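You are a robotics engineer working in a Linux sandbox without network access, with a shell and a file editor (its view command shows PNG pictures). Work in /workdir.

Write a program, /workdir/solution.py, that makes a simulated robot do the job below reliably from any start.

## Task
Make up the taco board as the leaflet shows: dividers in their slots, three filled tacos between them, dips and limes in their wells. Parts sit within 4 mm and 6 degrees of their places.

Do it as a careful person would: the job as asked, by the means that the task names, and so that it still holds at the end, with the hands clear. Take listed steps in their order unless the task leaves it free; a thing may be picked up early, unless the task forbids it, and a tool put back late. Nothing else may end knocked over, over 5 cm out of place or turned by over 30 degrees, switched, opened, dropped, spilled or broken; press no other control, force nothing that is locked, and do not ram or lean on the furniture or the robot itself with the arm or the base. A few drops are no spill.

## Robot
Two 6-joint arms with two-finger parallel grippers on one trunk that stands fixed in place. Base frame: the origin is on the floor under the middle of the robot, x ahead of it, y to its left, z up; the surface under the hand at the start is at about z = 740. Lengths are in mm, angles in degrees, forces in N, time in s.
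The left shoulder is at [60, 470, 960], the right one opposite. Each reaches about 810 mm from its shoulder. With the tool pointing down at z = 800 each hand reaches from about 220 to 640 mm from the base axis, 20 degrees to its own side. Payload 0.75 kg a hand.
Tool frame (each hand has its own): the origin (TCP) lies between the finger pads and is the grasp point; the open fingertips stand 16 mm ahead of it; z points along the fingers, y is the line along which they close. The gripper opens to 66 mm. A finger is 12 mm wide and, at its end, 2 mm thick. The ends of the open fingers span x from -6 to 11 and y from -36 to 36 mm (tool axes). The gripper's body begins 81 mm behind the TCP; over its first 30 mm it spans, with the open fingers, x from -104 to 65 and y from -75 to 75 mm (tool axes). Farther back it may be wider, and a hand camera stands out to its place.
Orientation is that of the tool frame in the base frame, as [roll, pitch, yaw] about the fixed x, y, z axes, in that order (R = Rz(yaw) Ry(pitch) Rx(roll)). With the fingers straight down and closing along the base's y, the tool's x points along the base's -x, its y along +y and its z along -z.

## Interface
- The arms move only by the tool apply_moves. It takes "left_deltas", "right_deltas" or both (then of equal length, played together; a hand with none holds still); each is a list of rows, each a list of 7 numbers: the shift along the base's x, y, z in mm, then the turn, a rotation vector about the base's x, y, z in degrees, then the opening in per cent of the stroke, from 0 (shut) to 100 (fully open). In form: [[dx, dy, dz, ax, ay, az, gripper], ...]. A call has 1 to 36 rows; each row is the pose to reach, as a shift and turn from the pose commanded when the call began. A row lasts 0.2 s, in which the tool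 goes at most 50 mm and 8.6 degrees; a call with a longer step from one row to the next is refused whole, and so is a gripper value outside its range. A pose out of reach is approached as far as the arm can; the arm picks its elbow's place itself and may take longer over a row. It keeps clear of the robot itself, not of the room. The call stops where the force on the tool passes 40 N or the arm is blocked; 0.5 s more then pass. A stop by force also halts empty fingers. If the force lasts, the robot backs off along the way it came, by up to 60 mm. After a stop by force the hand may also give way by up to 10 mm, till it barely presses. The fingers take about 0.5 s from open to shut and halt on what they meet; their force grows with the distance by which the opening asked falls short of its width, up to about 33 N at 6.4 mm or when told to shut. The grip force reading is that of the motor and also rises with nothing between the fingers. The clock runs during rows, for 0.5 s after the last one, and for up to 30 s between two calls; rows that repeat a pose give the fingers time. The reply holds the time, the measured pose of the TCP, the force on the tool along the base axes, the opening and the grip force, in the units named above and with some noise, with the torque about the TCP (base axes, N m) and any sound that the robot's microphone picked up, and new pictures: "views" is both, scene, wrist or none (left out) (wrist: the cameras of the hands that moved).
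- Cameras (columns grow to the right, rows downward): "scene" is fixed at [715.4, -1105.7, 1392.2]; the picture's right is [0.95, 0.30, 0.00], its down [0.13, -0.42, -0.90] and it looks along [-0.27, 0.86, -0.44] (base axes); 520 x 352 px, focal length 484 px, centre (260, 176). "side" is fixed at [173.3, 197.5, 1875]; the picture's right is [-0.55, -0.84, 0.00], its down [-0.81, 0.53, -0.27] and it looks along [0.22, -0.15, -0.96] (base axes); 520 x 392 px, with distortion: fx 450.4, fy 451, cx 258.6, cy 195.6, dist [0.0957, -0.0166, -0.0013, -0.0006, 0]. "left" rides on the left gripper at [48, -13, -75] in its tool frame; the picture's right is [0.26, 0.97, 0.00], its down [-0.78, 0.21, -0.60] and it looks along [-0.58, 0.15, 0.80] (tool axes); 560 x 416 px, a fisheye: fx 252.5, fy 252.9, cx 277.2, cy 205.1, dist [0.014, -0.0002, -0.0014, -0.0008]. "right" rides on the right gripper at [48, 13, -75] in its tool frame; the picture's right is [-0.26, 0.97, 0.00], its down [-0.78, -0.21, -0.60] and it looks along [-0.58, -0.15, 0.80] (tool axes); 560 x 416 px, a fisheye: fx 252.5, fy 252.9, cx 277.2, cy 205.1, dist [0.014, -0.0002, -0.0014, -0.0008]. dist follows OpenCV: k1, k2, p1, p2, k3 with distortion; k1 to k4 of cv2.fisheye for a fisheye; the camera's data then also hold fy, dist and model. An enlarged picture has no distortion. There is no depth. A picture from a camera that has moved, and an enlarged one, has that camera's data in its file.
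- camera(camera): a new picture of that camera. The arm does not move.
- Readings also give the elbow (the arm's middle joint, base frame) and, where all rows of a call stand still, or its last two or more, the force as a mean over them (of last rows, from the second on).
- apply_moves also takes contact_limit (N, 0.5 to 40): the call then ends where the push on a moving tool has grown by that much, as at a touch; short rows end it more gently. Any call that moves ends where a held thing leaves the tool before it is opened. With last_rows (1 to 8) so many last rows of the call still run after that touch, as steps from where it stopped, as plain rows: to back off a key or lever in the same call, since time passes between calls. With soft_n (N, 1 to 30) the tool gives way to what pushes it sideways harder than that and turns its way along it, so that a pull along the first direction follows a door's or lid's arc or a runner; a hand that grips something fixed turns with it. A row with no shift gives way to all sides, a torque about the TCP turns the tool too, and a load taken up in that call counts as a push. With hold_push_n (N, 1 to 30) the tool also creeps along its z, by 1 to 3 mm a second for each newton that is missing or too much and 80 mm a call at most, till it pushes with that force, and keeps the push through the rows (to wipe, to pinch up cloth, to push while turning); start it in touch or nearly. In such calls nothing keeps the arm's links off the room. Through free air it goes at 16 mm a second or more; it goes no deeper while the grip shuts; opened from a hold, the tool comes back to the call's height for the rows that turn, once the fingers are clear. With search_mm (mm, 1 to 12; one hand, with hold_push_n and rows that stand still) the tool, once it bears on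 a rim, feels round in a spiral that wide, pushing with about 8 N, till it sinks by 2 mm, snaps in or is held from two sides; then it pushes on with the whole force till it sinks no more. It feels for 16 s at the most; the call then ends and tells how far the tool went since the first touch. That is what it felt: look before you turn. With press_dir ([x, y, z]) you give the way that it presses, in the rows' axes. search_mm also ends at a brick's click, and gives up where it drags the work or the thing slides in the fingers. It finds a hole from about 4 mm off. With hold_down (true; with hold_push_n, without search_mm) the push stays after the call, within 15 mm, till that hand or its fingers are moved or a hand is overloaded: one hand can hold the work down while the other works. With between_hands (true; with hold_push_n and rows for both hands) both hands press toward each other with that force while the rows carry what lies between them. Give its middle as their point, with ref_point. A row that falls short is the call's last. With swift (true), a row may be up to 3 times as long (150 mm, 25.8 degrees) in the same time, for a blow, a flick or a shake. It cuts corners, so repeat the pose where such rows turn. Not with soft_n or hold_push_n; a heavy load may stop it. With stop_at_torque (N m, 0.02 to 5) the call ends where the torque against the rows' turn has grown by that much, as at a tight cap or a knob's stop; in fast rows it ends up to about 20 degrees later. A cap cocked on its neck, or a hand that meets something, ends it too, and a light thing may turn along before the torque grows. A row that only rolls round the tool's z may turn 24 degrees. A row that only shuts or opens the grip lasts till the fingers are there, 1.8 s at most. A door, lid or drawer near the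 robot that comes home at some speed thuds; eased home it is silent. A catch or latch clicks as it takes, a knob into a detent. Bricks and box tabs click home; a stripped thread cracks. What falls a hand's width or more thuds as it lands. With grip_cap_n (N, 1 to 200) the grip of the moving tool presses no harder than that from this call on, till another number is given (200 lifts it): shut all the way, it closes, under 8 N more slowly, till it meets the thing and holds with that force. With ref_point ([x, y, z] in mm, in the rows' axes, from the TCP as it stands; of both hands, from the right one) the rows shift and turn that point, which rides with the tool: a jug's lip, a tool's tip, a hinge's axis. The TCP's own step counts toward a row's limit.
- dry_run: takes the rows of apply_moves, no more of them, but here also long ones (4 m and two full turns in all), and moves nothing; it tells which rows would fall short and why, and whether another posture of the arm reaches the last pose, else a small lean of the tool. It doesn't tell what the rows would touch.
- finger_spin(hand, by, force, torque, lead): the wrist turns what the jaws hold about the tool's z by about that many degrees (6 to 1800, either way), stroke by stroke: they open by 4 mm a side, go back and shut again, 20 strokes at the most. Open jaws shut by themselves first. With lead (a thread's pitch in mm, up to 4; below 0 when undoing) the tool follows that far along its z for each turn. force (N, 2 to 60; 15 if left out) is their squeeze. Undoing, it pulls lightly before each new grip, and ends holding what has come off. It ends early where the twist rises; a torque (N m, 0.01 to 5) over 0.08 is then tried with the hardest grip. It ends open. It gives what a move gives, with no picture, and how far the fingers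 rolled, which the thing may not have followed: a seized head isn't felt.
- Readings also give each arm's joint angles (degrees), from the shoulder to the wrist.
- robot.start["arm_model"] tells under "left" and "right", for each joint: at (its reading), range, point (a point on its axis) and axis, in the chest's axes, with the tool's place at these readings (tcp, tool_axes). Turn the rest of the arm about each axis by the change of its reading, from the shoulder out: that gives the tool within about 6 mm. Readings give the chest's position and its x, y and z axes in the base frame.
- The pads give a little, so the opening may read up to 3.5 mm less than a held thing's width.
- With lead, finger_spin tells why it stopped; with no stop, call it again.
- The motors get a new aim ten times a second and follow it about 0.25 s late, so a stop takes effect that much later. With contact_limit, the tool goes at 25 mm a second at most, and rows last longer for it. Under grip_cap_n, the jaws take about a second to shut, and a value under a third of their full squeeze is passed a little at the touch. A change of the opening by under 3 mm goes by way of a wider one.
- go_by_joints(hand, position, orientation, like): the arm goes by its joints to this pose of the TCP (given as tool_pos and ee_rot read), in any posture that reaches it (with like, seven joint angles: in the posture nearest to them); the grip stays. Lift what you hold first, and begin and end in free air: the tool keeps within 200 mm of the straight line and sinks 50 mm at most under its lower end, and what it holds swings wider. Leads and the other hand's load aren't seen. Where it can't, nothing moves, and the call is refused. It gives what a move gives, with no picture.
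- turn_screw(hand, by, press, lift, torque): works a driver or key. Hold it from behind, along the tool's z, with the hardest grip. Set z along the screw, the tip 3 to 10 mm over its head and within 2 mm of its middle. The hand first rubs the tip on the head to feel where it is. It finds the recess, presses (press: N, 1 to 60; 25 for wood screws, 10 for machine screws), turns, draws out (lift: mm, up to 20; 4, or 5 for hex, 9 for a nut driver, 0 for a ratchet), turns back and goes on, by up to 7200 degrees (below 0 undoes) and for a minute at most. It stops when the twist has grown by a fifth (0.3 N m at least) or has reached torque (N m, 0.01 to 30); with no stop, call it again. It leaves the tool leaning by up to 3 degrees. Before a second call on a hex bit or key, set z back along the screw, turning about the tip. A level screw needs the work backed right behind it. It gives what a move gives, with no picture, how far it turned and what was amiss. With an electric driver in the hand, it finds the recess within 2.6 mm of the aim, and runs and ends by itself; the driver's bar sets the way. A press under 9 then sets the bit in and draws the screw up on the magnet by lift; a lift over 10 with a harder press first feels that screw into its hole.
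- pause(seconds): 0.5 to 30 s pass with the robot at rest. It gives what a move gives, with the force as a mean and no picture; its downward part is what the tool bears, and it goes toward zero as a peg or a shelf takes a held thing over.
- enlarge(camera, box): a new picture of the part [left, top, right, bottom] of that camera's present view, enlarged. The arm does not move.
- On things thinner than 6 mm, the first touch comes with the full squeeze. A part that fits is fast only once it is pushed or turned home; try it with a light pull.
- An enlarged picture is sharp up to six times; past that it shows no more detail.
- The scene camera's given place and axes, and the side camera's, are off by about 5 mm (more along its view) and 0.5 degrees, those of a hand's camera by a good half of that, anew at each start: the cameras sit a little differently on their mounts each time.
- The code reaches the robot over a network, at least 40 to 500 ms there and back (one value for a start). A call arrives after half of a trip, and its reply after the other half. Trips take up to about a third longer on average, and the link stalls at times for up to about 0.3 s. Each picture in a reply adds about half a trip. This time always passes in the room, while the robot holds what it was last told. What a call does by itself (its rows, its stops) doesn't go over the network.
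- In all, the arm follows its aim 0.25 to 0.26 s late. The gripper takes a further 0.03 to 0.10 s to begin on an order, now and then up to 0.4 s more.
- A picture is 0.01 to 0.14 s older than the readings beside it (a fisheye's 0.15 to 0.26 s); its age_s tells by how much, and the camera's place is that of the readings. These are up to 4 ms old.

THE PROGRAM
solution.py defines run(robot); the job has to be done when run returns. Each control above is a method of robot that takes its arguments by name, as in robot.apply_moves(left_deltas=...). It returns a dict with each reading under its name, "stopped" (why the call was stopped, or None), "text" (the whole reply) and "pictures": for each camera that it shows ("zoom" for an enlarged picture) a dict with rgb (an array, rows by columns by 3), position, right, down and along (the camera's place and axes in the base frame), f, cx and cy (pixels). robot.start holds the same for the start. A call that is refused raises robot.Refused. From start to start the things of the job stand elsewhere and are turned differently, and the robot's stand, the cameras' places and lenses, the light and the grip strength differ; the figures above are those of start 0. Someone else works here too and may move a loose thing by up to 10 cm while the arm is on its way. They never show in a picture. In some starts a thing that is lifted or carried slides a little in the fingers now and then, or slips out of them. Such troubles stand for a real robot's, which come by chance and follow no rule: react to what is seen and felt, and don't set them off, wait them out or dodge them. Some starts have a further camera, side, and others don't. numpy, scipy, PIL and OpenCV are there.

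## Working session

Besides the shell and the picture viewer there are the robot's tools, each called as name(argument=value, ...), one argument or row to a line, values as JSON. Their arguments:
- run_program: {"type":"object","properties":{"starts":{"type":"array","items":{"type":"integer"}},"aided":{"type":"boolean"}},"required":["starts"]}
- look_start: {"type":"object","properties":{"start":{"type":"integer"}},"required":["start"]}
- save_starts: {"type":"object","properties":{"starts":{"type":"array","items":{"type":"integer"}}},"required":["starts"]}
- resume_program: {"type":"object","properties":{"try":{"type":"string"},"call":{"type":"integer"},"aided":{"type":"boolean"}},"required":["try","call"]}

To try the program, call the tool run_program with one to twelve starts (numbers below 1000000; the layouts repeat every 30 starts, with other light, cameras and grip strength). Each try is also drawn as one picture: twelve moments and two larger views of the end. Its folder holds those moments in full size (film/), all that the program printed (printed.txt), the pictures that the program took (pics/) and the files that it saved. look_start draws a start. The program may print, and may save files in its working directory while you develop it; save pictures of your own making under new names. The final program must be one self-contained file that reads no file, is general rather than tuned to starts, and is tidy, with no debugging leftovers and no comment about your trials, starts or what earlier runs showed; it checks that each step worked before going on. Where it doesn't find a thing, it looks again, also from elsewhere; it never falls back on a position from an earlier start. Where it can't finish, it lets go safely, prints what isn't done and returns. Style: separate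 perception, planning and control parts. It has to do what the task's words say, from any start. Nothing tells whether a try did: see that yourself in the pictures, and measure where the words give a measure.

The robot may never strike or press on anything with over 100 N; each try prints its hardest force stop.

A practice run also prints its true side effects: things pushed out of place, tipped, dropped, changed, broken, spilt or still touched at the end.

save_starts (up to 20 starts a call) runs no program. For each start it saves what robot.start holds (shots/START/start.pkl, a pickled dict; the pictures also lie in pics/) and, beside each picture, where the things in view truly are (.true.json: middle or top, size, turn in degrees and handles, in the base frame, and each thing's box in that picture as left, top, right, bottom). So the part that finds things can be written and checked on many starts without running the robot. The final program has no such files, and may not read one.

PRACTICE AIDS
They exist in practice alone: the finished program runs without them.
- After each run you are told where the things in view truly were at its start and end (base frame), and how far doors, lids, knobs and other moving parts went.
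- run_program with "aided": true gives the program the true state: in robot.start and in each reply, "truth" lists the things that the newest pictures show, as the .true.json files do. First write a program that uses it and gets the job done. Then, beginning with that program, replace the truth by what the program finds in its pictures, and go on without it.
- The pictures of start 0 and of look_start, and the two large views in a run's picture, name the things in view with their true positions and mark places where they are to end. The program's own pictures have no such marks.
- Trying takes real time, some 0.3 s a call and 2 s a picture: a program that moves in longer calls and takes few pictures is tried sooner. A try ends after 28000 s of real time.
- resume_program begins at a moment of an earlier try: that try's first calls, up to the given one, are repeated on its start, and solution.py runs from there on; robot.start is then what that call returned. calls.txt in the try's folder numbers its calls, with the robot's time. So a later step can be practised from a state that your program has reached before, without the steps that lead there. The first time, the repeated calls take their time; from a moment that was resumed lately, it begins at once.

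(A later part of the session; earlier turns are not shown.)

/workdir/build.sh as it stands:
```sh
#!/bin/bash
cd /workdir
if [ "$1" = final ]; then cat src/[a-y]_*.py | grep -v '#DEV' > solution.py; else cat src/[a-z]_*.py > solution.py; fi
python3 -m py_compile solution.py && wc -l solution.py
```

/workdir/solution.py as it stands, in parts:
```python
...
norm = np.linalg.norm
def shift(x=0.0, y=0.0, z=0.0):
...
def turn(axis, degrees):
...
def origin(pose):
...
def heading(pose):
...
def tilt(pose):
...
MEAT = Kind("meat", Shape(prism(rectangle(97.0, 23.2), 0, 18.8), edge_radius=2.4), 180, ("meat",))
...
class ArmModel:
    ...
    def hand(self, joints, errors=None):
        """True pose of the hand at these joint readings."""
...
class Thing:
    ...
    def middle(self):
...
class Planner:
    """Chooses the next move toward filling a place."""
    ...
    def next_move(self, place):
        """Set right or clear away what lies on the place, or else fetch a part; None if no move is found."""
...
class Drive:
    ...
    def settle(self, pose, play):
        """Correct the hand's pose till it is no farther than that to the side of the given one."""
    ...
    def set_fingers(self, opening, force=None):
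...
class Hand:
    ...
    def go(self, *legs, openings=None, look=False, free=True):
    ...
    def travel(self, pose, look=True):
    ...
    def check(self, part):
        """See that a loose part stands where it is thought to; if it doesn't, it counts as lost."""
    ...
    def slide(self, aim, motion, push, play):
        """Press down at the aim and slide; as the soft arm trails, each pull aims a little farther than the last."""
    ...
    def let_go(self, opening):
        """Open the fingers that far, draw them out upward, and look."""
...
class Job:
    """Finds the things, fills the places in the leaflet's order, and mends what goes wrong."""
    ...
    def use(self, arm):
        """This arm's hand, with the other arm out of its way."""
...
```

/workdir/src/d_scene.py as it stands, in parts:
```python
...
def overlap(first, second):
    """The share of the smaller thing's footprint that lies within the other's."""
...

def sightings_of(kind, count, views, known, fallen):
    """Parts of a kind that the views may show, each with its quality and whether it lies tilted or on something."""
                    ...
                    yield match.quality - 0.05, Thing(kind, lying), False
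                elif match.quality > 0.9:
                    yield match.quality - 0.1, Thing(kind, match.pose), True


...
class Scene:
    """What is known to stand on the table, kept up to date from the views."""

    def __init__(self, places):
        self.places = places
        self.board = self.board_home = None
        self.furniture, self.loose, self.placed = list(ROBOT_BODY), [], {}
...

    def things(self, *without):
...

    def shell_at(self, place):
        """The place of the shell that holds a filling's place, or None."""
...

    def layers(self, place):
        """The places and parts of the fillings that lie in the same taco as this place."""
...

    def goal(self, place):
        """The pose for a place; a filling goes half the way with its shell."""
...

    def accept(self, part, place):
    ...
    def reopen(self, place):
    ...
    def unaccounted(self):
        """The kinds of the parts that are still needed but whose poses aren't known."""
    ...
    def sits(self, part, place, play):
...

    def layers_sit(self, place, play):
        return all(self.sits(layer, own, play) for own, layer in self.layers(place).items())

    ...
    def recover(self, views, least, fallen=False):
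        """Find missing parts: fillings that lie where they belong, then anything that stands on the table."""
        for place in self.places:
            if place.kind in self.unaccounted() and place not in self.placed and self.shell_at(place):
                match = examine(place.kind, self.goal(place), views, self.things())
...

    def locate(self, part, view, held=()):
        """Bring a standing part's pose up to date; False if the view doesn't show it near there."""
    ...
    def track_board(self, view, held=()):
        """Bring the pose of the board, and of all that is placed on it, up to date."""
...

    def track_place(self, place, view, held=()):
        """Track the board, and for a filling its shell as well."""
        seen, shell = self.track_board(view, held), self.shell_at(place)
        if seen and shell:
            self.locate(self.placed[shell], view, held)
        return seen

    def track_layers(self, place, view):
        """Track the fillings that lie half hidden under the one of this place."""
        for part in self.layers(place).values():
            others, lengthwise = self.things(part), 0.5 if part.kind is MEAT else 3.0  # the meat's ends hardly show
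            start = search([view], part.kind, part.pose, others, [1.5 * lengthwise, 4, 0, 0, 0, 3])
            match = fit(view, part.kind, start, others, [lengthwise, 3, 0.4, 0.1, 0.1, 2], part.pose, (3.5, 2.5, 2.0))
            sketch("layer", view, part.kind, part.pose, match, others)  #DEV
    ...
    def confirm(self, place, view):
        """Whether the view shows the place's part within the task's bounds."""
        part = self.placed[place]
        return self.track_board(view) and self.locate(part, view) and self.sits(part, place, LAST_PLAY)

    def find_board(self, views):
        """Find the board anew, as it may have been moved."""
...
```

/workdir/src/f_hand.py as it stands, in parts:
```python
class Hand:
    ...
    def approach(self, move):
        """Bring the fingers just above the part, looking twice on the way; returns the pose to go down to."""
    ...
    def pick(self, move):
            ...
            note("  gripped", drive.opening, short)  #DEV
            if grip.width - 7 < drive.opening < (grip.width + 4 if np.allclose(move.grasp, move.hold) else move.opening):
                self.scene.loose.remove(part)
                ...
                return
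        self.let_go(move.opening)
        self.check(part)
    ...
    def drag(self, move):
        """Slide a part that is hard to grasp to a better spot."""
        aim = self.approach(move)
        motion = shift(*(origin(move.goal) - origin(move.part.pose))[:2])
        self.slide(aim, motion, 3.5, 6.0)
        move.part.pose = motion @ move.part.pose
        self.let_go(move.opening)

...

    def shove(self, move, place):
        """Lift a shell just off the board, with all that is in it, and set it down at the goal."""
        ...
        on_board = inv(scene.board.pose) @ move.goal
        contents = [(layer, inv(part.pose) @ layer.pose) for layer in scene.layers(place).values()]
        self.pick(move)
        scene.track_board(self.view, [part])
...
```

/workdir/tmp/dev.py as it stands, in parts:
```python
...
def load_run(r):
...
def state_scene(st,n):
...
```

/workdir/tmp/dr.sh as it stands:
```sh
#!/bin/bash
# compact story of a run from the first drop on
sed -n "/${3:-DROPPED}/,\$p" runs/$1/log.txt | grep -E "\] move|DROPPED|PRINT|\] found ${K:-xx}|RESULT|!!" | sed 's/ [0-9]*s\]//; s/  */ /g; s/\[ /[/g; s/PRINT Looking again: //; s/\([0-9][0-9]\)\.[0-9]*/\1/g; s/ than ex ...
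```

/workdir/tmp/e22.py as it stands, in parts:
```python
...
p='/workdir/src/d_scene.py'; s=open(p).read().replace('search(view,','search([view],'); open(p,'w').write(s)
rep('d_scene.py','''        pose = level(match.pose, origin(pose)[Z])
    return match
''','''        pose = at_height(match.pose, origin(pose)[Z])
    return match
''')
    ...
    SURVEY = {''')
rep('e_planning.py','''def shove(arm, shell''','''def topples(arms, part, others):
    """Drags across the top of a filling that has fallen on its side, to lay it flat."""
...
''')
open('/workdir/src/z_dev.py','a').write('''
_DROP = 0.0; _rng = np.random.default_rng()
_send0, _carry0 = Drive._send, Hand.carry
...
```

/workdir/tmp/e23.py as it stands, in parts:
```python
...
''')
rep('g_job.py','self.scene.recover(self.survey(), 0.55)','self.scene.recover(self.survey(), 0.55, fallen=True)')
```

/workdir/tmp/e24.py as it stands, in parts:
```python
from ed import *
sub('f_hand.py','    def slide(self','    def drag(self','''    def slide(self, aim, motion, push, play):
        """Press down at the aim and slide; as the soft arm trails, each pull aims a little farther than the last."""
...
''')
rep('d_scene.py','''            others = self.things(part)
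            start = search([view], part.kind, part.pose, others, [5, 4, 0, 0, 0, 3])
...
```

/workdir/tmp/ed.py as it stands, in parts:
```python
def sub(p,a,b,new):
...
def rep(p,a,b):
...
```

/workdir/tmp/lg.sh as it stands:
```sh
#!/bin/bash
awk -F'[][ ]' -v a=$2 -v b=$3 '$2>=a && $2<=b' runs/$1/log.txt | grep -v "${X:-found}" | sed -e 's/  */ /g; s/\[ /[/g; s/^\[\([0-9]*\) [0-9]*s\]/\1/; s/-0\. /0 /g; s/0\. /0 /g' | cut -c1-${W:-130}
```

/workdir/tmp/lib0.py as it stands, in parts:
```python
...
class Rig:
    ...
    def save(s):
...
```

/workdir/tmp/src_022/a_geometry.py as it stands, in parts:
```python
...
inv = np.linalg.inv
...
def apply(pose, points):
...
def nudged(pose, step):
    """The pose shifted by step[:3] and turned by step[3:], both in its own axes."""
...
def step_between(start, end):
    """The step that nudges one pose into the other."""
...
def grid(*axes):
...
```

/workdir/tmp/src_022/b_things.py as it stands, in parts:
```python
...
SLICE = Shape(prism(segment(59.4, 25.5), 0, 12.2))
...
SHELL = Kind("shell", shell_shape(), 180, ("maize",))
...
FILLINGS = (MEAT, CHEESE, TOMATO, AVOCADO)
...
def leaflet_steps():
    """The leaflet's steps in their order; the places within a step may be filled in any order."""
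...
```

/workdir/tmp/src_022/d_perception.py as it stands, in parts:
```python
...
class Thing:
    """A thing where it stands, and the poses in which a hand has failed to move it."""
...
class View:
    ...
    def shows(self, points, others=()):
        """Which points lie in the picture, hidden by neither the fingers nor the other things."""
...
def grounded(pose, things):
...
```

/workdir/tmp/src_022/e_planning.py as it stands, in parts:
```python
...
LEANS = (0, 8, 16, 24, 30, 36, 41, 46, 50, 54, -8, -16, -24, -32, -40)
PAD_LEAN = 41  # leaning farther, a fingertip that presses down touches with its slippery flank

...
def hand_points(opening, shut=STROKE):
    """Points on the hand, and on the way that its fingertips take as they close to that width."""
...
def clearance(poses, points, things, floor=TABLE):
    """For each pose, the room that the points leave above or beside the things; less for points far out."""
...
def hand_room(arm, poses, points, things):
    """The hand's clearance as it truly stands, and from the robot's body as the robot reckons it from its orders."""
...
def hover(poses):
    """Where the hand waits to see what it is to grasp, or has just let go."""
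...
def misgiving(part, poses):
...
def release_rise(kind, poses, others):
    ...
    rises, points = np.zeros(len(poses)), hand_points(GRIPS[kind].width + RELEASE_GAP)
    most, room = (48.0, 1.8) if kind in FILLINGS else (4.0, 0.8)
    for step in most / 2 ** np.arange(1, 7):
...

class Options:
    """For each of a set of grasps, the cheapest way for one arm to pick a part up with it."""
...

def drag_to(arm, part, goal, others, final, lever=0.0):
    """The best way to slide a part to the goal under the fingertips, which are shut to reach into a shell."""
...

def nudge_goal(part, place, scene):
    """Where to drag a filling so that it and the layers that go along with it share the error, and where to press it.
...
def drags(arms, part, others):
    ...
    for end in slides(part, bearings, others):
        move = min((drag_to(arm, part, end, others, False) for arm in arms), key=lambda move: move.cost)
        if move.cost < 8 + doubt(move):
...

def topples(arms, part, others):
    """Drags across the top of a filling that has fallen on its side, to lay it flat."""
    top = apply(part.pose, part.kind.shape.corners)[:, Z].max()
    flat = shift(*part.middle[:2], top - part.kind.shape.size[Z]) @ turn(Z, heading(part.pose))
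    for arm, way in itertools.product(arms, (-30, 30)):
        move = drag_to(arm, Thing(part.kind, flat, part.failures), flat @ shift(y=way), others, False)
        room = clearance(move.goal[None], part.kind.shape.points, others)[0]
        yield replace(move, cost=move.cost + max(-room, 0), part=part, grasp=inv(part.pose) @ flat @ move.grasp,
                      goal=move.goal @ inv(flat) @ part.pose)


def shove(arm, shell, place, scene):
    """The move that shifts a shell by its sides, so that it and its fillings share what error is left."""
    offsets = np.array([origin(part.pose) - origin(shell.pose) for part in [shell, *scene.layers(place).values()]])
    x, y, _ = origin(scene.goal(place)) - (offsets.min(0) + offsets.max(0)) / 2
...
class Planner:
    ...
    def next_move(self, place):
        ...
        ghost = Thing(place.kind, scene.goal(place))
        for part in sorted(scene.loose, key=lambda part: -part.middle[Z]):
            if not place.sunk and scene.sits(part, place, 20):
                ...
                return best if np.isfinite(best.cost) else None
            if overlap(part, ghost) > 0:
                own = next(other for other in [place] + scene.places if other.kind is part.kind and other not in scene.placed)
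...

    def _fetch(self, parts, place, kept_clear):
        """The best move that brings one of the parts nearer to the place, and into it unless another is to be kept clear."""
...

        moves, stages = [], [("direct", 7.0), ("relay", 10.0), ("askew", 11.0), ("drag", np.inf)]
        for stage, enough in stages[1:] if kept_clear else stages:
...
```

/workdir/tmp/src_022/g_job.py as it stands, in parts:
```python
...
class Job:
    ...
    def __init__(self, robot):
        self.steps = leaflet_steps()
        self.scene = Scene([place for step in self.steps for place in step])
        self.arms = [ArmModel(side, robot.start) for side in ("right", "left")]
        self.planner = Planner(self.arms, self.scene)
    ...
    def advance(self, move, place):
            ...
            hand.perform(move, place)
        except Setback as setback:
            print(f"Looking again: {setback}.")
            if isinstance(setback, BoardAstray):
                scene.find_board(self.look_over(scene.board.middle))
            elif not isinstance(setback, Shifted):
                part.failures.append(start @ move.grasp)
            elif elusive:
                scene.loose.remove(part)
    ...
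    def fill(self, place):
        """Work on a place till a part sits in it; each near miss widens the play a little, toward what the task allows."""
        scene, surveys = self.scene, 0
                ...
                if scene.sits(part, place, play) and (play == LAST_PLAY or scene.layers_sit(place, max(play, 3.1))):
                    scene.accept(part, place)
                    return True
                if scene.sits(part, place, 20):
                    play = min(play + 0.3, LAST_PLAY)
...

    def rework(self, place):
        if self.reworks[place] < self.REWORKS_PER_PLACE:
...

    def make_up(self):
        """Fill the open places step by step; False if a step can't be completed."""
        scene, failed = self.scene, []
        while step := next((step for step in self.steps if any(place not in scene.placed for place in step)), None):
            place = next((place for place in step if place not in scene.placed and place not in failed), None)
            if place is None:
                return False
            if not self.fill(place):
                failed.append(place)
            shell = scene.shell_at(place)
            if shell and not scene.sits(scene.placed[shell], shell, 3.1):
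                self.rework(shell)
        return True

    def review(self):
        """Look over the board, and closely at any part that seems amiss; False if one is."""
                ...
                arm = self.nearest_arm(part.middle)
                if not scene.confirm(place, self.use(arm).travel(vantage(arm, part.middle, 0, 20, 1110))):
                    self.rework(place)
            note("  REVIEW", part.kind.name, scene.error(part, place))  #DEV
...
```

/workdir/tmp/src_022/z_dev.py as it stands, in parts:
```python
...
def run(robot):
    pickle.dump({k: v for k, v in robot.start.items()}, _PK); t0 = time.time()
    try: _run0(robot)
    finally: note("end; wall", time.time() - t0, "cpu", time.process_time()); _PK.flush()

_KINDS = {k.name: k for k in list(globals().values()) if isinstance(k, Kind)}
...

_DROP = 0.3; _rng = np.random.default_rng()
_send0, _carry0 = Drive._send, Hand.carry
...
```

```bash
cd /workdir; K=meat W=125 tmp/dr.sh 022_start35 16 "DROPPED"; cat tmp/x_drag.py | head -30; sed -n '/^class Thing/,/^class View/p' src/d_perception.py src/c_arm.py | head -40; grep -n "def grounded" -A12 src/*.py | cut -d- -f3-
```

```text
171 DROPPED [362 -34 763]
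173 the meat slipped out of the fingers.
176 found meat [362 -51 755] 78 87 0.94
176 move meat right drag 0.03 8.0 [362 -51 755] [391 -57 755] [-91 60 85] [-1.6 -16 10 ]
183 move meat right drag 0.03 8.0 [387 -56 755] [358 -50 755] [-82 59 85] [1. -15 9.9]
190 move meat right drag 0.03 8.0 [359 -52 755] [388 -58 755] [-88 60 85] [-0.4 -13 9.9]
197 move meat right drag 0.03 8.0 [385 -57 755] [356 -51 755] [-80 59 85] [1.7 -16 10 ]
204 move meat right drag 0.03 8.0 [356 -52 755] [386 -58 755] [-88 60 85] [-0.5 -13 9.9]
211 move meat right drag 0.03 8.0 [383 -57 755] [353 -51 755] [-86 59 85] [-0.1 -12 9.8]
218 move meat right drag 0.02 8.0 [354 -53 755] [384 -58 755] [-89 60 85] [-0.7 -14 9.9]
226 move meat right drag 0.03 8.0 [382 -58 755] [352 -52 755] [-85 59 86 ] [0.3 -13 9.9]
233 move meat right drag 0.02 8.0 [353 -54 755] [382 -60 755] [-88 60 86 ] [-0.5 -13 9.9]
240 move meat right drag 0.02 8.0 [381 -61 755] [351 -55 755] [-87 60 86 ] [-0.2 -12 9.8]
247 move meat right drag 0.02 8.0 [352 -57 755] [382 -63 755] [-88 60 86 ] [-0.4 -13 9.9]
254 move meat right drag 0.02 8.0 [379 -62 755] [349 -57 755] [-87 60 86 ] [-0.1 -12 9.8]
261 move meat right drag 0.02 8.0 [350 -58 755] [379 -64 755] [-88 60 86 ] [-0.4 -13 9.9]

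def _truth_meat(near):
    L = [t for t in (_S["truth"] or []) if t["name"] == "taco meat portion"]
    t = min(L, key=lambda t: norm(np.array(t["centre"][:2]) - near[:2])); return np.array([*t["centre"][:2], t["yaw"]])
def _exp(job):
    sc, arm = job.scene, job.arms[0]; hand = job.use(arm)
    part = max((p for p in sc.loose if p.kind is MEAT), key=lambda p: norm(p.middle[:2] - arm.shoulder[:2]))
    hand.travel(vantage(arm, part.middle, 0, 20, 1110)); hand.check(part)
    trials = [(46, 0, 90, 8, 3.5, 0), (46, 0, -90, 8, 3.5, 0), (46, 0, 90, 0, 3.5, 0), (46, 0, -90, 0, 3.5, 0), (46, 0, 90, 8, 1.5, 0), (46, 0, -90, 8, 7, 0),
              (46, 0, 90, 30, 3.5, 0), (46, 0, -90, 30, 3.5, 0), (52, 0, 90, 8, 3.5, 0), (52, 0, -90, 8, 3.5, 0), (46, 0, 90, 0, 3.5, 25), (46, 0, -90, 0, 3.5, 25), (46, 0, 90, 30, 3.5, 25), (46, 0, -90, 30, 3.5, 25),
              (52, 0, 180, 8, 3.5, 0), (46, 0, 0, 8, 3.5, 0), (46, 0, 180, 8, 3.5, 0), (41, 0, 90, 8, 3.5, 0), (41, 0, -90, 8, 3.5, 0), (36, 0, 90, 8, 3.5, 0), (36, 0, -90, 8, 3.5, 0), (41, 0, 180, 8, 3.5, 0), (30, 0, 90, 8, 3.5, 0), (30, 0, -90, 8, 3.5, 0)]
    for lean, twist, way, opening, push, spin in trials:
        d = part.middle[:2] - arm.shoulder[:2]; b = np.degrees(np.arctan2(d[1], d[0]))
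        aim = shift(*origin(part.pose) + [0, 0, 18.8]) @ turn(Z, b + twist) @ turn(Y, -lean) @ turn(Z, spin)
        aim = aim @ shift(6, (opening / 2 + 1) * np.sign(aim[Z, Y]) * (spin != 0))
        motion = shift(*turn(Z, b + way)[:2, X] * (25 if way % 180 else 18))
        if min(arm.slack(aim), arm.slack(motion @ aim)) < 0: note("TRIAL skip", lean, way); continue
        try:
            before = _truth_meat(part.middle)
            hand.travel(hover(aim), look=False); hand.drive.set_fingers(opening, 10.0); hand.go(straight(hand.drive.pose, shift(z=9) @ aim))
            hand.slide(aim, motion, push, 3.0); z = origin(hand.drive.pose)[Z] - origin(aim)[Z]; moved = origin(hand.drive.pose)[:2] - origin(aim)[:2]
            hand.let_go(opening); after = _truth_meat(part.middle)
            note("TRIAL", lean, twist, way, opening, push, spin, "R", norm(d), "hand", moved, z, "meat", after - before)
            part.pose = shift(*(after - before)[:2]) @ part.pose @ turn(Z, wrap((after - before)[2]))
        except Setback as s:
            note("TRIAL setback", s)
    return False
Job.make_up = _exp
class Thing:
    """A thing where it stands, and the poses in which a hand has failed to move it."""

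    kind: Kind
    pose: np.ndarray
    failures: list = field(default_factory=list)

    @property
    def middle(self):
        return apply(self.pose, np.array([[0, 0, self.kind.shape.size[Z] / 2]]))[0]


class View:
src/d_perception.py:273:def grounded(pose, things):
    return level(pose, floor_heights(origin(pose)[None], things)[0])


def coverage(colours, points, views):
    """How surely the views, the steepest above all, show these colours at the points."""
    total, weight = 0.0, 1e-3
    for view in views:
        pixels = view.project(points)
        trust = sample(view.free, pixels) * unit(view.eye - points)[..., Z] ** 4
        total, weight = total + trust * sample(view.material(colours), pixels), weight + trust
    return (total / weight).astype(np.float32)
```

```bash
cd /workdir; sed -n '/^class Match/,$p' src/d_perception.py
```

```text
class Match:
    """A pose found in a view: how firmly (information), on how much of the thing (share), and how well."""

    pose: np.ndarray
    information: np.ndarray = field(default_factory=lambda: np.zeros((6, 6)))
    share: float = 0.0
    support: float = 0.0
    colour: float = 0.0

    @property
    def quality(self):
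        return self.support + 0.7 * self.colour


def search(views, kind, pose, others, span):
    """The best pose on a grid of steps within the span along each of the six axes."""
    contours = {view: contour for view in views if (contour := Contour(view, kind, pose, others)).count >= 8}
    if not contours:
        return pose
    pace = np.max([np.sqrt((contour.motion ** 2).sum(1).mean(0)) for contour in contours.values()], 0)
    counts = np.minimum(np.ceil(np.asarray(span) * pace / 1.5), 9).astype(int)
    steps = grid(*[np.linspace(-limit, limit, 2 * count + 1) for limit, count in zip(span, counts)])
    scores = np.mean([contour.likeness(view, view.material(kind.colours), steps) for view, contour in contours.items()], 0)
    return nudged(pose, steps[np.argmax(scores - 0.03 * ((steps / np.maximum(span, 1e-9)) ** 2).sum(1))])


def fit(view, kind, pose, others, spread, expected=None, reaches=(4.0, 2.5, 2.0)):
    """Move the pose till its edges lie on the picture's, held near the expected pose by the spread."""
    material = view.material(kind.colours)
    expected = pose if expected is None else expected
    stiffness = np.diag(1 / np.square(spread))
    for reach in reaches:
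        contour = Contour(view, kind, pose, others)
        if contour.count < 8:
            return Match(pose)
        places, strengths = contour.edges(view, material, reach)
        motion = np.einsum("ni,nij->nj", contour.across, contour.motion)
        astray, step, rows = step_between(expected, pose), np.zeros(6), np.arange(contour.count)
        for width in reach * np.array([0.7, 0.5, 0.4]):
            nearness = strengths / (1 + ((places - (motion @ step)[:, None]) / width) ** 2) ** 2
            best = nearness.argmax(1)
            weighted = motion.T * nearness[rows, best] * contour.weights
            step = np.linalg.solve(weighted @ motion + stiffness, weighted @ places[rows, best] - stiffness @ astray)
        pose = nudged(pose, step)
    colour = contour.contrast(material, material)
    if kind is DIVIDER and origin(pose)[Z] < TABLE + TRAY_FLOOR / 2:
        colour = max(colour, 0.35 * contour.contrast(np.minimum(view.material(("beech", "table")), 1), 0 * material))
    return Match(pose, weighted @ motion, contour.share, np.average(nearness.max(1), weights=contour.weights), colour)


def floor_heights(points, things):
    """The height of the table, tray or board beneath each point."""
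    heights = np.full(len(points), TABLE)
    for thing in things:
        if thing.kind in FLOORS:
            over = (abs(apply(inv(thing.pose), points)[:, :2]) < thing.kind.shape.size[:2] / 2).all(1)
            heights[over] = TABLE + FLOORS[thing.kind]
    return heights


def grounded(pose, things):
    return level(pose, floor_heights(origin(pose)[None], things)[0])


def coverage(colours, points, views):
    """How surely the views, the steepest above all, show these colours at the points."""
    total, weight = 0.0, 1e-3
    for view in views:
        pixels = view.project(points)
        trust = sample(view.free, pixels) * unit(view.eye - points)[..., Z] ** 4
        total, weight = total + trust * sample(view.material(colours), pixels), weight + trust
    return (total / weight).astype(np.float32)


def bare_table(views, things):
    """Points between the trays and the board around which the views show nothing but the table and known things."""
    points = grid(np.arange(250, 520, 16), np.arange(-224, 225, 16), [TABLE])
    around = points[:, None] + grid(*[np.arange(-40, 41, 10)] * 2, [0])
    bounds = hull_planes(np.vstack([apply(thing.pose, thing.kind.shape.corners)[:, :2]
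                                    for thing in things if thing.kind in FLOORS]))
    within = (points[:, :2] @ bounds[:, :2].T + bounds[:, 2]).max(1) < 0
    explained = coverage(("table",), around, views) > 0.3
    for thing in things:
        explained |= (abs(apply(inv(thing.pose), around)[..., :2]) < thing.kind.shape.size[:2] / 2 + 12).all(2)
    return points[within & (explained.mean(1) > 0.9) & (floor_heights(points, things) == TABLE)]


def likely_poses(kind, views, most, things=()):
    """Poses at which the views show a patch of the kind's colour and outline."""
    shape = kind.shape
    pitch = max(3.0, shape.radius / 30)
    xs, ys = np.arange(130, 950, pitch), np.arange(-760, 900, pitch)
    points = grid(xs, ys, [shape.size[Z] * (0.6 if kind is SHELL else 1.0)])
    points[:, Z] += floor_heights(points, things)
    plan = coverage(kind.face or kind.colours, points.reshape(len(xs), len(ys), 3), views)
    yaws = np.arange(0, kind.period or 1, np.clip(600 / shape.radius, 4, 15))
    half = int(shape.radius / pitch) + 4
    responses = []
    for yaw in yaws:
        inside = np.zeros((2 * half + 1,) * 2, np.float32)
        outline = shape.footprint @ turn(Z, yaw)[:2, :2].T / pitch + half
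        cv2.fillConvexPoly(inside, (outline[:, ::-1] * 16).round().astype(np.int32), 1, shift=4)
        around = cv2.dilate(inside, np.ones((5, 5))) - inside
        responses.append(cv2.filter2D(plan, -1, inside / inside.sum() - around / around.sum()))
    best, best_yaw = np.max(responses, 0), np.argmax(responses, 0)
    poses = []
    while len(poses) < most and best.max() > 0.08:
        i, j = np.unravel_index(best.argmax(), best.shape)
        poses.append(grounded(shift(xs[i], ys[j]) @ turn(Z, yaws[best_yaw[i, j]]), things))
        cv2.circle(best, (int(j), int(i)), int(0.7 * shape.radius / pitch), 0, -1)
    return poses
```

```bash
cd /workdir; export OMP_NUM_THREADS=1; cat > tmp/t11.py <<'E'
from dev import *
st,V,S=load_run('022_start35')
for n in sorted(V):
    if 172<=n<=183 and V[n]['truth']:
        print(n,[{k:v for k,v in t.items() if k not in('box','name')} for t in V[n]['truth'] if 'meat' in t['name'] and t['centre'][0]<420][:1])
print(sorted(k for k in st['states'] if 160<k<200))
E
python3 tmp/t11.py | cut -c1-200 | sed -n '1,2p;6,20p'; tmp/lg.sh 022_start35 177 183 | head -12
```

```text
173 [{'centre': [357.0, -46.0, 752.0], 'size': [25.0, 99.0, 20.0], 'yaw': 79.0, 'tilt': 90, 'foot_top_z': [740.0, 765.0]}]
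174 [{'centre': [357.0, -46.0, 752.0], 'size': [25.0, 99.0, 20.0], 'yaw': 79.0, 'tilt': 90, 'foot_top_z': [740.0, 765.0]}]
183 [{'centre': [380.0, -51.0, 752.0], 'size': [25.0, 99.0, 20.0], 'yaw': 110.0, 'tilt': 90, 'foot_top_z': [740.0, 765.0]}]
[163, 176, 183, 190, 197]
177 #93 locate meat [2. 2.2 -1.4 0 0 -4.6] 0.44 0.51 1.0
180 touch [-1.2 0.7 0.2] way [27.8 -7.3 0 ] 0.0
182 dragged [-4.9 1.1 -1. ] -6.15
182 opened 8.1 [0 0 0.]
183 #94 locate meat [-0.3 2.9 3.7 0 0 -4.6] 0.37 0.48 1.0
183 move meat right drag 0.03 8.0 [387.9 -56.8 755.6] [358.4 -50.9 755.6] [-82.7 59.8 85.9] [1. -15. 9.9]
```

```bash
cd /workdir/tmp; cat > e25.py <<'E'
from ed import *
rep('z_dev.py','_DROP = 0.3','_DROP = 0.0')
rep('z_dev.py','''    try: _run0(robot)
''','''    try: _run0(robot)
    except RuntimeError as e: _print("DEV STOP", e)
''')
rep('e_planning.py','(48.0, 1.8) if kind','(56.0, 1.8) if kind')
E
python3 e25.py; cd ..; export OMP_NUM_THREADS=1; cat > tmp/x_top.py <<'E'

def _truth_meat(near):
    L = [t for t in (_S["truth"] or []) if t["name"] == "taco meat portion"]
    t = min(L, key=lambda t: norm(np.array(t["centre"][:2]) - near[:2])); return np.array([*t["centre"], t["yaw"], t.get("tilt", 0)])
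def _exp(job):
    sc, arm = job.scene, job.arms[0]; hand = job.use(arm); drive = hand.drive
    part = max((p for p in sc.loose if p.kind is MEAT), key=lambda p: tilt(p.pose))
    for how, way in _TRIALS:
        flat = shift(*part.middle[:2], 765.0) @ turn(Z, heading(part.pose))
        flat = min((flat, flat @ turn(Z, 180)), key=lambda p: strain(arm, p[None])[0])
        hand.travel(hover(flat)); hand.check(part); flat = shift(*(part.middle - origin(flat))[:2]) @ flat
        before = _truth_meat(part.middle)
        if how == "press":
            aim = flat @ shift(y=4 * way); drive.set_fingers(0.0, 10.0); hand.go(straight(drive.pose, shift(z=9) @ aim)); drive.settle(shift(z=9) @ aim, 1.0)
            hand.slide(aim, shift(*flat[:2, Y] * 22 * way), 2.0, 4.0); hand.let_go(0.0)
        if how == "side":
            aim = flat @ shift(0, -18 * way, -4); drive.set_fingers(0.0, 10.0); hand.go(straight(drive.pose, shift(z=14) @ aim)); hand.go(straight(drive.pose, aim)); drive.settle(aim, 1.0)
            hand.go(straight(drive.pose, aim @ shift(0, 32 * way, 6), 6.0), free=False); hand.let_go(0.0)
        if how == "inner":
            aim = flat @ shift(0, 12 * way, -8); drive.set_fingers(52.0, 10.0); hand.go(straight(drive.pose, shift(z=18) @ aim)); hand.go(straight(drive.pose, aim)); drive.settle(aim, 1.0)
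            hand.go(straight(drive.pose, aim @ shift(0, 26 * way, 11), 6.0), free=False); hand.let_go(52.0)
        after = _truth_meat(part.middle); _print("TRIAL", how, way, before, after, flush=True)
        if abs(after[4] - 90) > 45: break
        part.pose = shift(*(after - before)[:2]) @ part.pose
    raise RuntimeError("done")
Job.make_up = _exp
E
python3 tmp/res.py 022_start35 176; cat tmp/x_top.py >> solution.py; echo '_TRIALS=[("side",1),("side",-1),("inner",1),("inner",-1),("press",1),("press",-1)]' >> solution.py
```

```text
2160 solution.py
resume at call 176
```

resume_program(
  try="022_start35",
  call=176,
  aided=true,
)

```text
start 35: the program ran to its end; ended at 792 s after 35 calls; force stops 0; side effects: none; picture: runs/023_start35/film.png
truly, at the start (base frame, mm): taco board middle [505.0, 59.0, 752.0], turned -88.0 degrees; taco divider middle [409.0, 468.0, 766.0], turned -90.0 degrees; taco divider middle [409.0, 408.0, 766.0], turned -90.0 degrees; taco divider middle [434.0, 349.0, 766.0], turned -81.0 degrees; taco divider middle [409.0, 288.0, 766.0], turned -90.0 degrees; stand-up shell middle [569.0, 463.0, 774.0], turned -90.0 degrees; taco meat portion middle [758.0, -281.0, 750.0], turned 166.0 degrees; cheese stick middle [604.0, -187.0, 750.0], turned -114.0 degrees; tomato slice middle [368.0, -213.0, 750.0], turned 179.0 degrees; stand-up shell middle [569.0, 378.0, 774.0], turned -90.0 degrees; taco meat portion middle [442.0, -482.0, 750.0], turned 81.0 degrees; cheese stick middle [463.0, -203.0, 750.0], turned -23.0 degrees; avocado slice middle [335.0, 176.0, 746.0], turned -174.0 degrees; stand-up shell middle [561.0, 299.0, 774.0], turned -75.0 degrees; taco meat portion middle [597.0, -290.0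, 754.0], turned -90.0 degrees; cheese stick middle [479.0, -290.0, 750.0], turned -90.0 degrees
truly, at the end (base frame, mm): taco board middle [508.0, 57.0, 752.0], turned -89.0 degrees; taco divider middle [538.0, 194.0, 776.0], turned -89.0 degrees; taco divider middle [543.0, -10.0, 776.0], turned 91.0 degrees; taco divider middle [541.0, 58.0, 776.0], turned -89.0 degrees; taco divider middle [539.0, 125.0, 776.0], turned -89.0 degrees; stand-up shell middle [542.0, 160.0, 794.0], turned -85.0 degrees; taco meat portion middle [758.0, -281.0, 750.0], turned 166.0 degrees; cheese stick middle [604.0, -187.0, 750.0], turned -114.0 degrees; tomato slice middle [368.0, -213.0, 750.0], turned 179.0 degrees; stand-up shell middle [541.0, 92.0, 794.0], turned -89.0 degrees; taco meat portion middle [342.0, -40.0, 750.0], turned -13.0 degrees; cheese stick middle [463.0, -203.0, 750.0], turned -23.0 degrees; avocado slice middle [335.0, 176.0, 746.0], turned -174.0 degrees; stand-up shell middle [544.0, 24.0, 794.0], turned -89.0 degrees; taco meat portion middle [538.0, 160.0, 777.0], turned -83.0 degrees; cheese stick middle [479.0, -290.0, 750.0], turned -90.0 degrees
TRIAL side 1 [357. -46. 752.  79.  90.] [334. -40. 752. -20.  90.]
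TRIAL side -1 [334. -40. 752. -20.  90.] [356. -44. 752. 127.  90.]
TRIAL inner 1 [356. -44. 752. 127.  90.] [337. -39. 752. -10.  90.]
TRIAL inner -1 [337. -39. 752. -10.  90.] [ 359.  -45.  752. -104.   90.]
TRIAL press 1 [ 359.  -45.  752. -104.   90.] [342. -40. 750. -13. 180.]
DEV STOP done
```

```bash
cd /workdir; export OMP_NUM_THREADS=1; ls runs/023_start35/pics | tail -n 8 | tr '\n' ' '; python3 - <<'E'
import glob
from PIL import Image
f=sorted(glob.glob('runs/023_start35/pics/*right.png'))
g=sorted(glob.glob('runs/022_start49/pics/*left.png'))
ims=[Image.open(x).crop((160,100,400,340)).resize((400,400)) for x in (f[-2],f[-1])]
import sys; sys.path.insert(0,'tmp')
from dev import *
st,V,S=load_run('022_start49'); ims.append(Image.fromarray(np.array(V[279]['picture']['rgb'])).crop((160,100,400,340)).resize((400,400)))
o=Image.new('RGB',(1200,400))
for i,m in enumerate(ims): o.paste(m,(400*i,0))
o.save('tmp/a.png')
E
```

```text
240_right.json 240_right.png 247_right.json 247_right.png 248_right.json 248_right.png 256_right.json 256_right.png 
```

View /workdir/tmp/a.png

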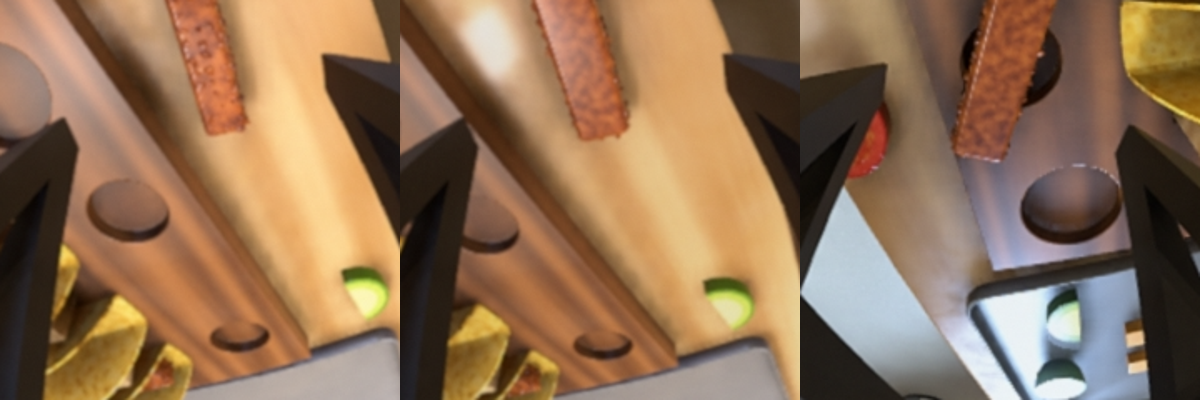

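```bash
cd /workdir/tmp; cat > e26.py <<'E'
from ed import *
# --- toppling
sub('e_planning.py','def drag_to(','def nudge_goal','''def presses(kind, lever=0.0, asides=(0, -6, 6), twists=range(0, 360, 15)):
    """The hand's poses in a part's frame with the fingertips on its top, and their costs."""
    twist, lean, aside = grid(twists, [lean for lean in LEANS if lean <= PAD_LEAN], asides).T
    hands = shift(lever, aside, kind.shape.size[Z]) @ turn(Z, twist) @ turn(Y, -lean) @ shift(6 * np.sign(lean))
    return hands, (lean / 45) ** 2 + abs(aside) / 5


def drag_to(arm, part, goal, others, hands, costs, opening=0.0, final=False):
    """The best of these ways to slide a part to the goal under the fingertips."""
    costs = costs + misgiving(part, part.pose @ hands)
    for share in (0.0, 1.0, 0.5):
        poses = nudged(part.pose, share * step_between(part.pose, goal)) @ hands
        costs = costs + strain(arm, poses) / 2
        index = np.flatnonzero(costs < 30)
        costs[index] += np.maximum(3 - hand_room(arm, poses[index], hand_points(opening), others), 0) ** 2
    return Move(costs.min(), arm, part, hands[costs.argmin()], hands[costs.argmin()], opening, goal, final, "drag")


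''')
rep('e_planning.py','''        move = min((drag_to(arm, part, end, others, False) for arm in arms), key=lambda move: move.cost)''',
'''        move = cheapest(drag_to(arm, part, end, others, *presses(part.kind), opening=8.0) for arm in arms)''')
rep('e_planning.py','''class Options:''','''def cheapest(moves):
    return min(moves, key=lambda move: move.cost)


class Options:''')
sub('e_planning.py','def topples(','def shove(','''def topples(arms, part, others):
    """Drags by one upper edge of a filling that has fallen on its side, to lay it flat."""
    width, height = part.kind.shape.size[Y:]
    upright = shift(*part.middle + [0, 0, width / 2 - height]) @ turn(Z, heading(part.pose))
    for arm, side in itertools.product(arms, (-1, 1)):
        hands, costs = presses(part.kind, asides=[0.2 * height * side], twists=(0, 180))
        motion = shift(*22 * side * upright[:2, Y])
        move = drag_to(arm, part, motion @ part.pose, others, inv(part.pose) @ upright @ hands, costs)
        flat = grounded(motion @ upright, others)
        room = clearance(flat[None], part.kind.shape.points, others)[0]
        yield replace(move, cost=move.cost + min(max(-room, 0), 6), goal=flat)


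''')
sub('e_planning.py','        for part in sorted(scene.loose','            if overlap(part, ghost)','''        for part in sorted(scene.loose, key=lambda part: -part.top):
            if not place.sunk and scene.sits(part, place, 20):
                return self._set_right(part, place)
''')
rep('e_planning.py','''    def _fetch(''','''    def _set_right(self, part, place):
        """The best move for a shell or filling that is nearly in its place."""
        scene = self.scene
        if part.kind is SHELL:
            best = cheapest(shove(arm, part, place, scene) for arm in self.arms)
        else:
            goal, lever = nudge_goal(part, place, scene)
            best = cheapest(drag_to(arm, part, goal, scene.things(part), *presses(part.kind, lever), final=True)
                            for arm in self.arms)
        return best if best.cost < 2 * RECKLESS else None

    def _fetch(''')
rep('e_planning.py','("drag", np.inf)]','("drag", RECKLESS)]')
rep('e_planning.py','''PAD_LEAN = 41''','''RECKLESS = 24.0  # the cost beyond which a move risks more harm than good
PAD_LEAN = 41''')
rep('d_perception.py','''[[0, 0, self.kind.shape.size[Z] / 2]]))[0]
''','''[[0, 0, self.kind.shape.size[Z] / 2]]))[0]

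    @property
    def top(self):
        return apply(self.pose, self.kind.shape.corners)[:, Z].max()
''')
rep('d_perception.py','''def coverage(''','''def on_its_side(kind, pose):
    """The pose of a filling that lies on its side where it was thought to lie flat."""
    _, width, height = kind.shape.size
    return pose @ shift(z=width / 2) @ turn(X, -90) @ shift(z=-height / 2)


def coverage(''')
rep('f_hand.py','''        motion = shift(*(origin(move.goal) - origin(move.part.pose))[:2])
        self.slide(aim, motion, 3.5, 6.0)
        move.part.pose = motion @ move.part.pose
''','''        motion = shift(*(Thing(part.kind, move.goal).middle - part.middle)[:2])
        self.slide(aim, motion, 2.0 if part.kind.shape is SLICE else 3.5, 5.0)
        part.pose = move.goal
''')
rep('f_hand.py','''to a better spot."""
        aim = self.approach(move)
''','''to a better spot, or tip it over."""
        part, aim = move.part, self.approach(move)
''')
sub('f_hand.py','            if grip.width - 7 <','        self.let_go(move.opening)','''            if part.kind in FILLINGS and tilt(part.pose) < 50 and abs(drive.opening - part.kind.shape.size[Z]) < 2.5:
                part.pose = on_its_side(part.kind, part.pose)
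            elif grip.width - 7 < drive.opening < (grip.width + 4 if np.allclose(move.grasp, move.hold) else move.opening):
                self.scene.loose.remove(part)
                self.load, self.hold = part, move.hold @ shift(short[X], 0, short[Z])
                drive.expect_load(0.4)
                return
''')
# --- shells with contents
rep('f_hand.py','for layer in scene.layers(place).values()]\n        self.pick','for layer in scene.contents(part)]\n        self.pick')
rep('d_scene.py','''    def goal(self, place):''','''    def contents(self, shell):
        """The fillings that lie in a shell, in their places or not."""
        return [part for part in self.things() if part.kind in FILLINGS and part.top < shell.top and overlap(part, shell) > 0.7]

    def goal(self, place):''')
sub('d_scene.py','    def track_place(','    def track_layers','''    def track_place(self, place, view, held=()):
        """Track the board, and for a filling its shell, which may hide the board; False if neither shows."""
        seen = self.track_board(view, held)
        if shell := self.placed.get(self.shell_at(place)):
            before, contents = shell.pose, self.layers(place).values()
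            located = self.locate(shell, view, held)
            if norm(origin(shell.pose) - origin(before)) < 6:
                return seen or located
            for part in contents:
                part.pose = shell.pose @ inv(before) @ part.pose
        return seen

''')
rep('d_scene.py','''    def __init__(self, places):
        self.places = places
''','''    def __init__(self, steps):
        self.steps, self.places = steps, [place for step in steps for place in step]
''')
rep('d_scene.py','''    def shell_at(''','''    def due(self):
        """The open places of the first step that isn't complete."""
        return next(filter(None, ([place for place in step if place not in self.placed] for step in self.steps)), [])

    def shell_at(''')
rep('d_scene.py','''        for place in self.places:
            if place.kind in self.unaccounted() and place not in self.placed and self.shell_at(place):''','''        for place in self.due():
            if place.kind in self.unaccounted() and self.shell_at(place):''')
rep('d_scene.py','''    def layers_sit(''','''    def shell_sits(self, place, play):
        shell = self.shell_at(place)
        return not shell or self.sits(self.placed[shell], shell, play)

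    def layers_sit(''')
rep('g_job.py','''        self.steps = leaflet_steps()
        self.scene = Scene([place for step in self.steps for place in step])
''','''        self.scene = Scene(leaflet_steps())
''')
sub('g_job.py','        scene, failed = self.scene, []','    def review','''        scene, failed = self.scene, []
        while due := scene.due():
            place = next((place for place in due if place not in failed), None)
            if place is None:
                return False
            self.fill(place)
            if not scene.shell_sits(place, 3.1) and self.may_rework(scene.shell_at(place)):
                self.rework(scene.shell_at(place))
            elif place not in scene.placed:
                failed.append(place)
        return True

''')
sub('g_job.py','    def rework(','    def make_up','''    def may_rework(self, place):
        return self.reworks[place] < self.REWORKS_PER_PLACE

    def rework(self, place):
        print(f"Looking again: a {place.kind.name} is no longer in its place.")
        self.reworks[place] += 1
        self.scene.reopen(place)

''')
rep('g_job.py','''                if not scene.confirm(place, self.use(arm).travel(vantage(arm, part.middle, 0, 20, 1110))):
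''','''                close = self.use(arm).travel(vantage(arm, part.middle, 0, 20, 1110))
                if not scene.confirm(place, close) and self.may_rework(place):
''')
rep('g_job.py','''                else:
                    break
            except Setback as setback:
                print(f"Starting over: {setback}.")
''','''                else:
                    return
            except Setback as setback:
                print(f"Starting over: {setback}.")
            if not scene.shell_sits(place, 5.0) and self.may_rework(scene.shell_at(place)):
                return
''')
rep('g_job.py','''                    scene.accept(part, place)
                    return True
''','''                    scene.accept(part, place)
                    return
''')
rep('g_job.py','''LAST_PLAY)
        return False
''','''LAST_PLAY)
''')
rep('g_job.py','''        """Work on a place till a part sits in it; each near miss widens the play a little, toward what the task allows."""''','''        """Work on a place till a part sits in it, or its shell has to be set right first.

        Each near miss widens the play a little, toward what the task allows.
        """''')
rep('g_job.py','''                scene.find_board(self.look_over(scene.board.middle))
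            elif not isinstance''','''                scene.find_board(self.look_over(scene.board.middle))
            if not isinstance''')
# --- plausibility of tumbled fits
rep('d_scene.py','''                elif match.quality > 0.9:
                    yield match.quality - 0.1, Thing(kind, match.pose), True''','''                elif match.quality > 0.9 and rests(kind, match.pose, known):
                    yield min(match.quality - 0.2, 0.95), Thing(kind, match.pose), True''')
rep('d_scene.py','''def sightings_of(''','''def rests(kind, pose, things):
    """Whether a part at this pose would lie on the table or the things, neither sunk into them nor afloat."""
    return abs(clearance(pose[None], kind.shape.points * [1, 1, 1], things)[0]) < 6


def sightings_of(''')
E
python3 e26.py; cd ..; sed -i 's/kind.shape.points \* \[1, 1, 1\]/kind.shape.points/' src/d_scene.py; grep -n "Scene(" tmp/dev.py tmp/q1.py tmp/mock.py | cut -c1-160; python3 - <<'E'
import sys; sys.path.insert(0,'tmp')
import pickle
f=open('runs/022_start49/views.pkl','rb')
while 1:
    d=pickle.load(f)
    if d.get('tag')=='view' and d['n']==279: print([(t['centre'],t.get('tilt')) for t in d['truth'] if 'meat' in t['name']]); break
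E
grep -h "gripped" -B12 runs/020*/log.txt | grep -E "move (cheese|tomato|avoc|meat)|gripped" | awk '/move/{k=$4} /gripped/{print k,$4}' | sort | awk '{a[$1]=a[$1]" "$2} END{for(k in a)print k,a[k]}' | cut -c1-250
```

```text
tmp/dev.py:84:    sc=Scene([p for x in leaflet_steps() for p in x]); T=lambda ts:[Thing(KN[k],p,f) for k,p,f in ts]
tmp/q1.py:7:    sc=Scene([p for s in steps for p in s]); sc.set_board(B); sc.furniture+=[t for t in T[1:] if t.kind not in GRIPS and t.kind is not BEAM]; sc.loo
[([354.0, 81.0, 774.0], 180), ([710.0, -181.0, 750.0], 0), ([472.0, 199.0, 777.0], 180)]
16.9    
tomato  16.7 16.8 16.8 16.8 16.8 16.9 16.9 16.9 17.0 17.0 17.1 17.1 17.2 19.5 20.0 20.2 20.5 20.7 20.9 20.9 20.9 21.3 21.3 21.7 21.7 22.1 23.3 24.8 30.5 42.9 43.5 43.7 43.7 43.8 43.8 43.9 44.0 44.1 48.6 49.1 49.1 49.2 49.3 49.3 49.4 49.4 49.5 49.6 51
49.2  
meat  0.0 0.0 0.0 0.0 16.9 16.9 17.0 17.0 17.0 17.0 17.1 17.2 24.2 24.2 24.2 24.2 24.3 24.3 24.3 24.3 24.3 24.3 24.3 24.3 24.4 24.4 24.4 24.4 24.4 24.4 24.4 24.4 24.4 24.5 24.5 24.5 24.5 24.5 24.5 24.5 24.5 24.5 24.5 24.6 24.6 24.6 24.6 24.8 24.8 24.
49.3   
cheese  16.7 16.9 17.0 17.0 17.2 23.2 23.3 23.3 23.3 23.3 23.4 23.4 23.4 23.4 23.4 23.4 23.4 23.4 23.5 23.5 23.5 23.5 23.5 23.5 23.6 23.6 23.6 23.6 23.6 23.6 23.6 23.6 23.6 23.7 23.7 23.7 23.7 23.7 23.8 48.4 48.5 48.8 48.8 49.4
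avocado  16.8 16.9 16.9 17.0 17.2 19.1 20.2 20.3 21.0 21.3 21.6 21.8 22.3 23.2 49.1 49.3 49.8 49.8
17.0  
```

```bash
cd /workdir; export OMP_NUM_THREADS=1; sed -i 's/Scene(\[p for x in leaflet_steps() for p in x\])/Scene(leaflet_steps())/' tmp/dev.py; sed -i 's/Scene(\[p for s in steps for p in s\])/Scene(steps)/' tmp/q1.py; ./build.sh; python3 -m pyflakes solution.py 2>/dev/null | head; cat > tmp/t12.py <<'E'
from dev import *
for r,n in (('022_start35',176),('022_start49',197),('022_start49',205),('022_start49',351)):
    st,V,S=load_run(r); n=min(st['states'],key=lambda k:abs(k-n)); arms,sc=state_scene(st,n); p=sc.due()[0]; t=time.time(); m=Planner(arms,sc).next_move(p)
    print(r,n,p.kind.name,m.part.kind.name,m.manner,round(m.cost,1),origin(m.goal),tilt(m.goal),sc.shell_sits(p,5),[len(sc.contents(t)) for t in sc.things() if t.kind is SHELL],round(time.time()-t))
E
python3 tmp/t12.py; cat tmp/fin.py | head -30
```

```text
2219 solution.py
022_start35 176 meat meat drag 0.8 [331.42 -45.46 740.  ] 0.0 True [1, 0, 0] 31
022_start49 197 meat meat drag 0.0 [466.81 204.13 767.37] 0.0 False [1, 0, 0] 0
022_start49 205 shell shell shove 0.7 [472.06 203.32 764.38] 0.0 True [1, 0, 0] 0
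022_start49 351 meat meat drag 21.7 [476.04 135.71 767.78] 0.03003455296874073 False [1, 0, 1] 0
from dev import *
def errs(tr):
    T=true_things(tr); B=[t for t in T if t.kind is BOARD]
    if not B: return {}
    sc=Scene([p for s in leaflet_steps() for p in s]); sc.set_board(B[0].pose); o={}
    for i,p in enumerate(sc.places):
        for t in T:
            if t.kind is p.kind and norm(sc.error(t,p)[:2])<25 and abs(sc.error(t,p)[2])<9: o[i]=sc.error(t,p)
    return o
if __name__=='__main__':
    for r in sys.argv[2:]:
        st,V,S=load_run(r); last={}
        for n in sorted(V):
            for i,e in errs(V[n]['truth'] or []).items():
                if i in map(int,sys.argv[1].split(',')) and (i not in last or norm((e-last[i])[:2])>2.1): print(r[-2:],n,i,e.round(1)); last[i]=e
```

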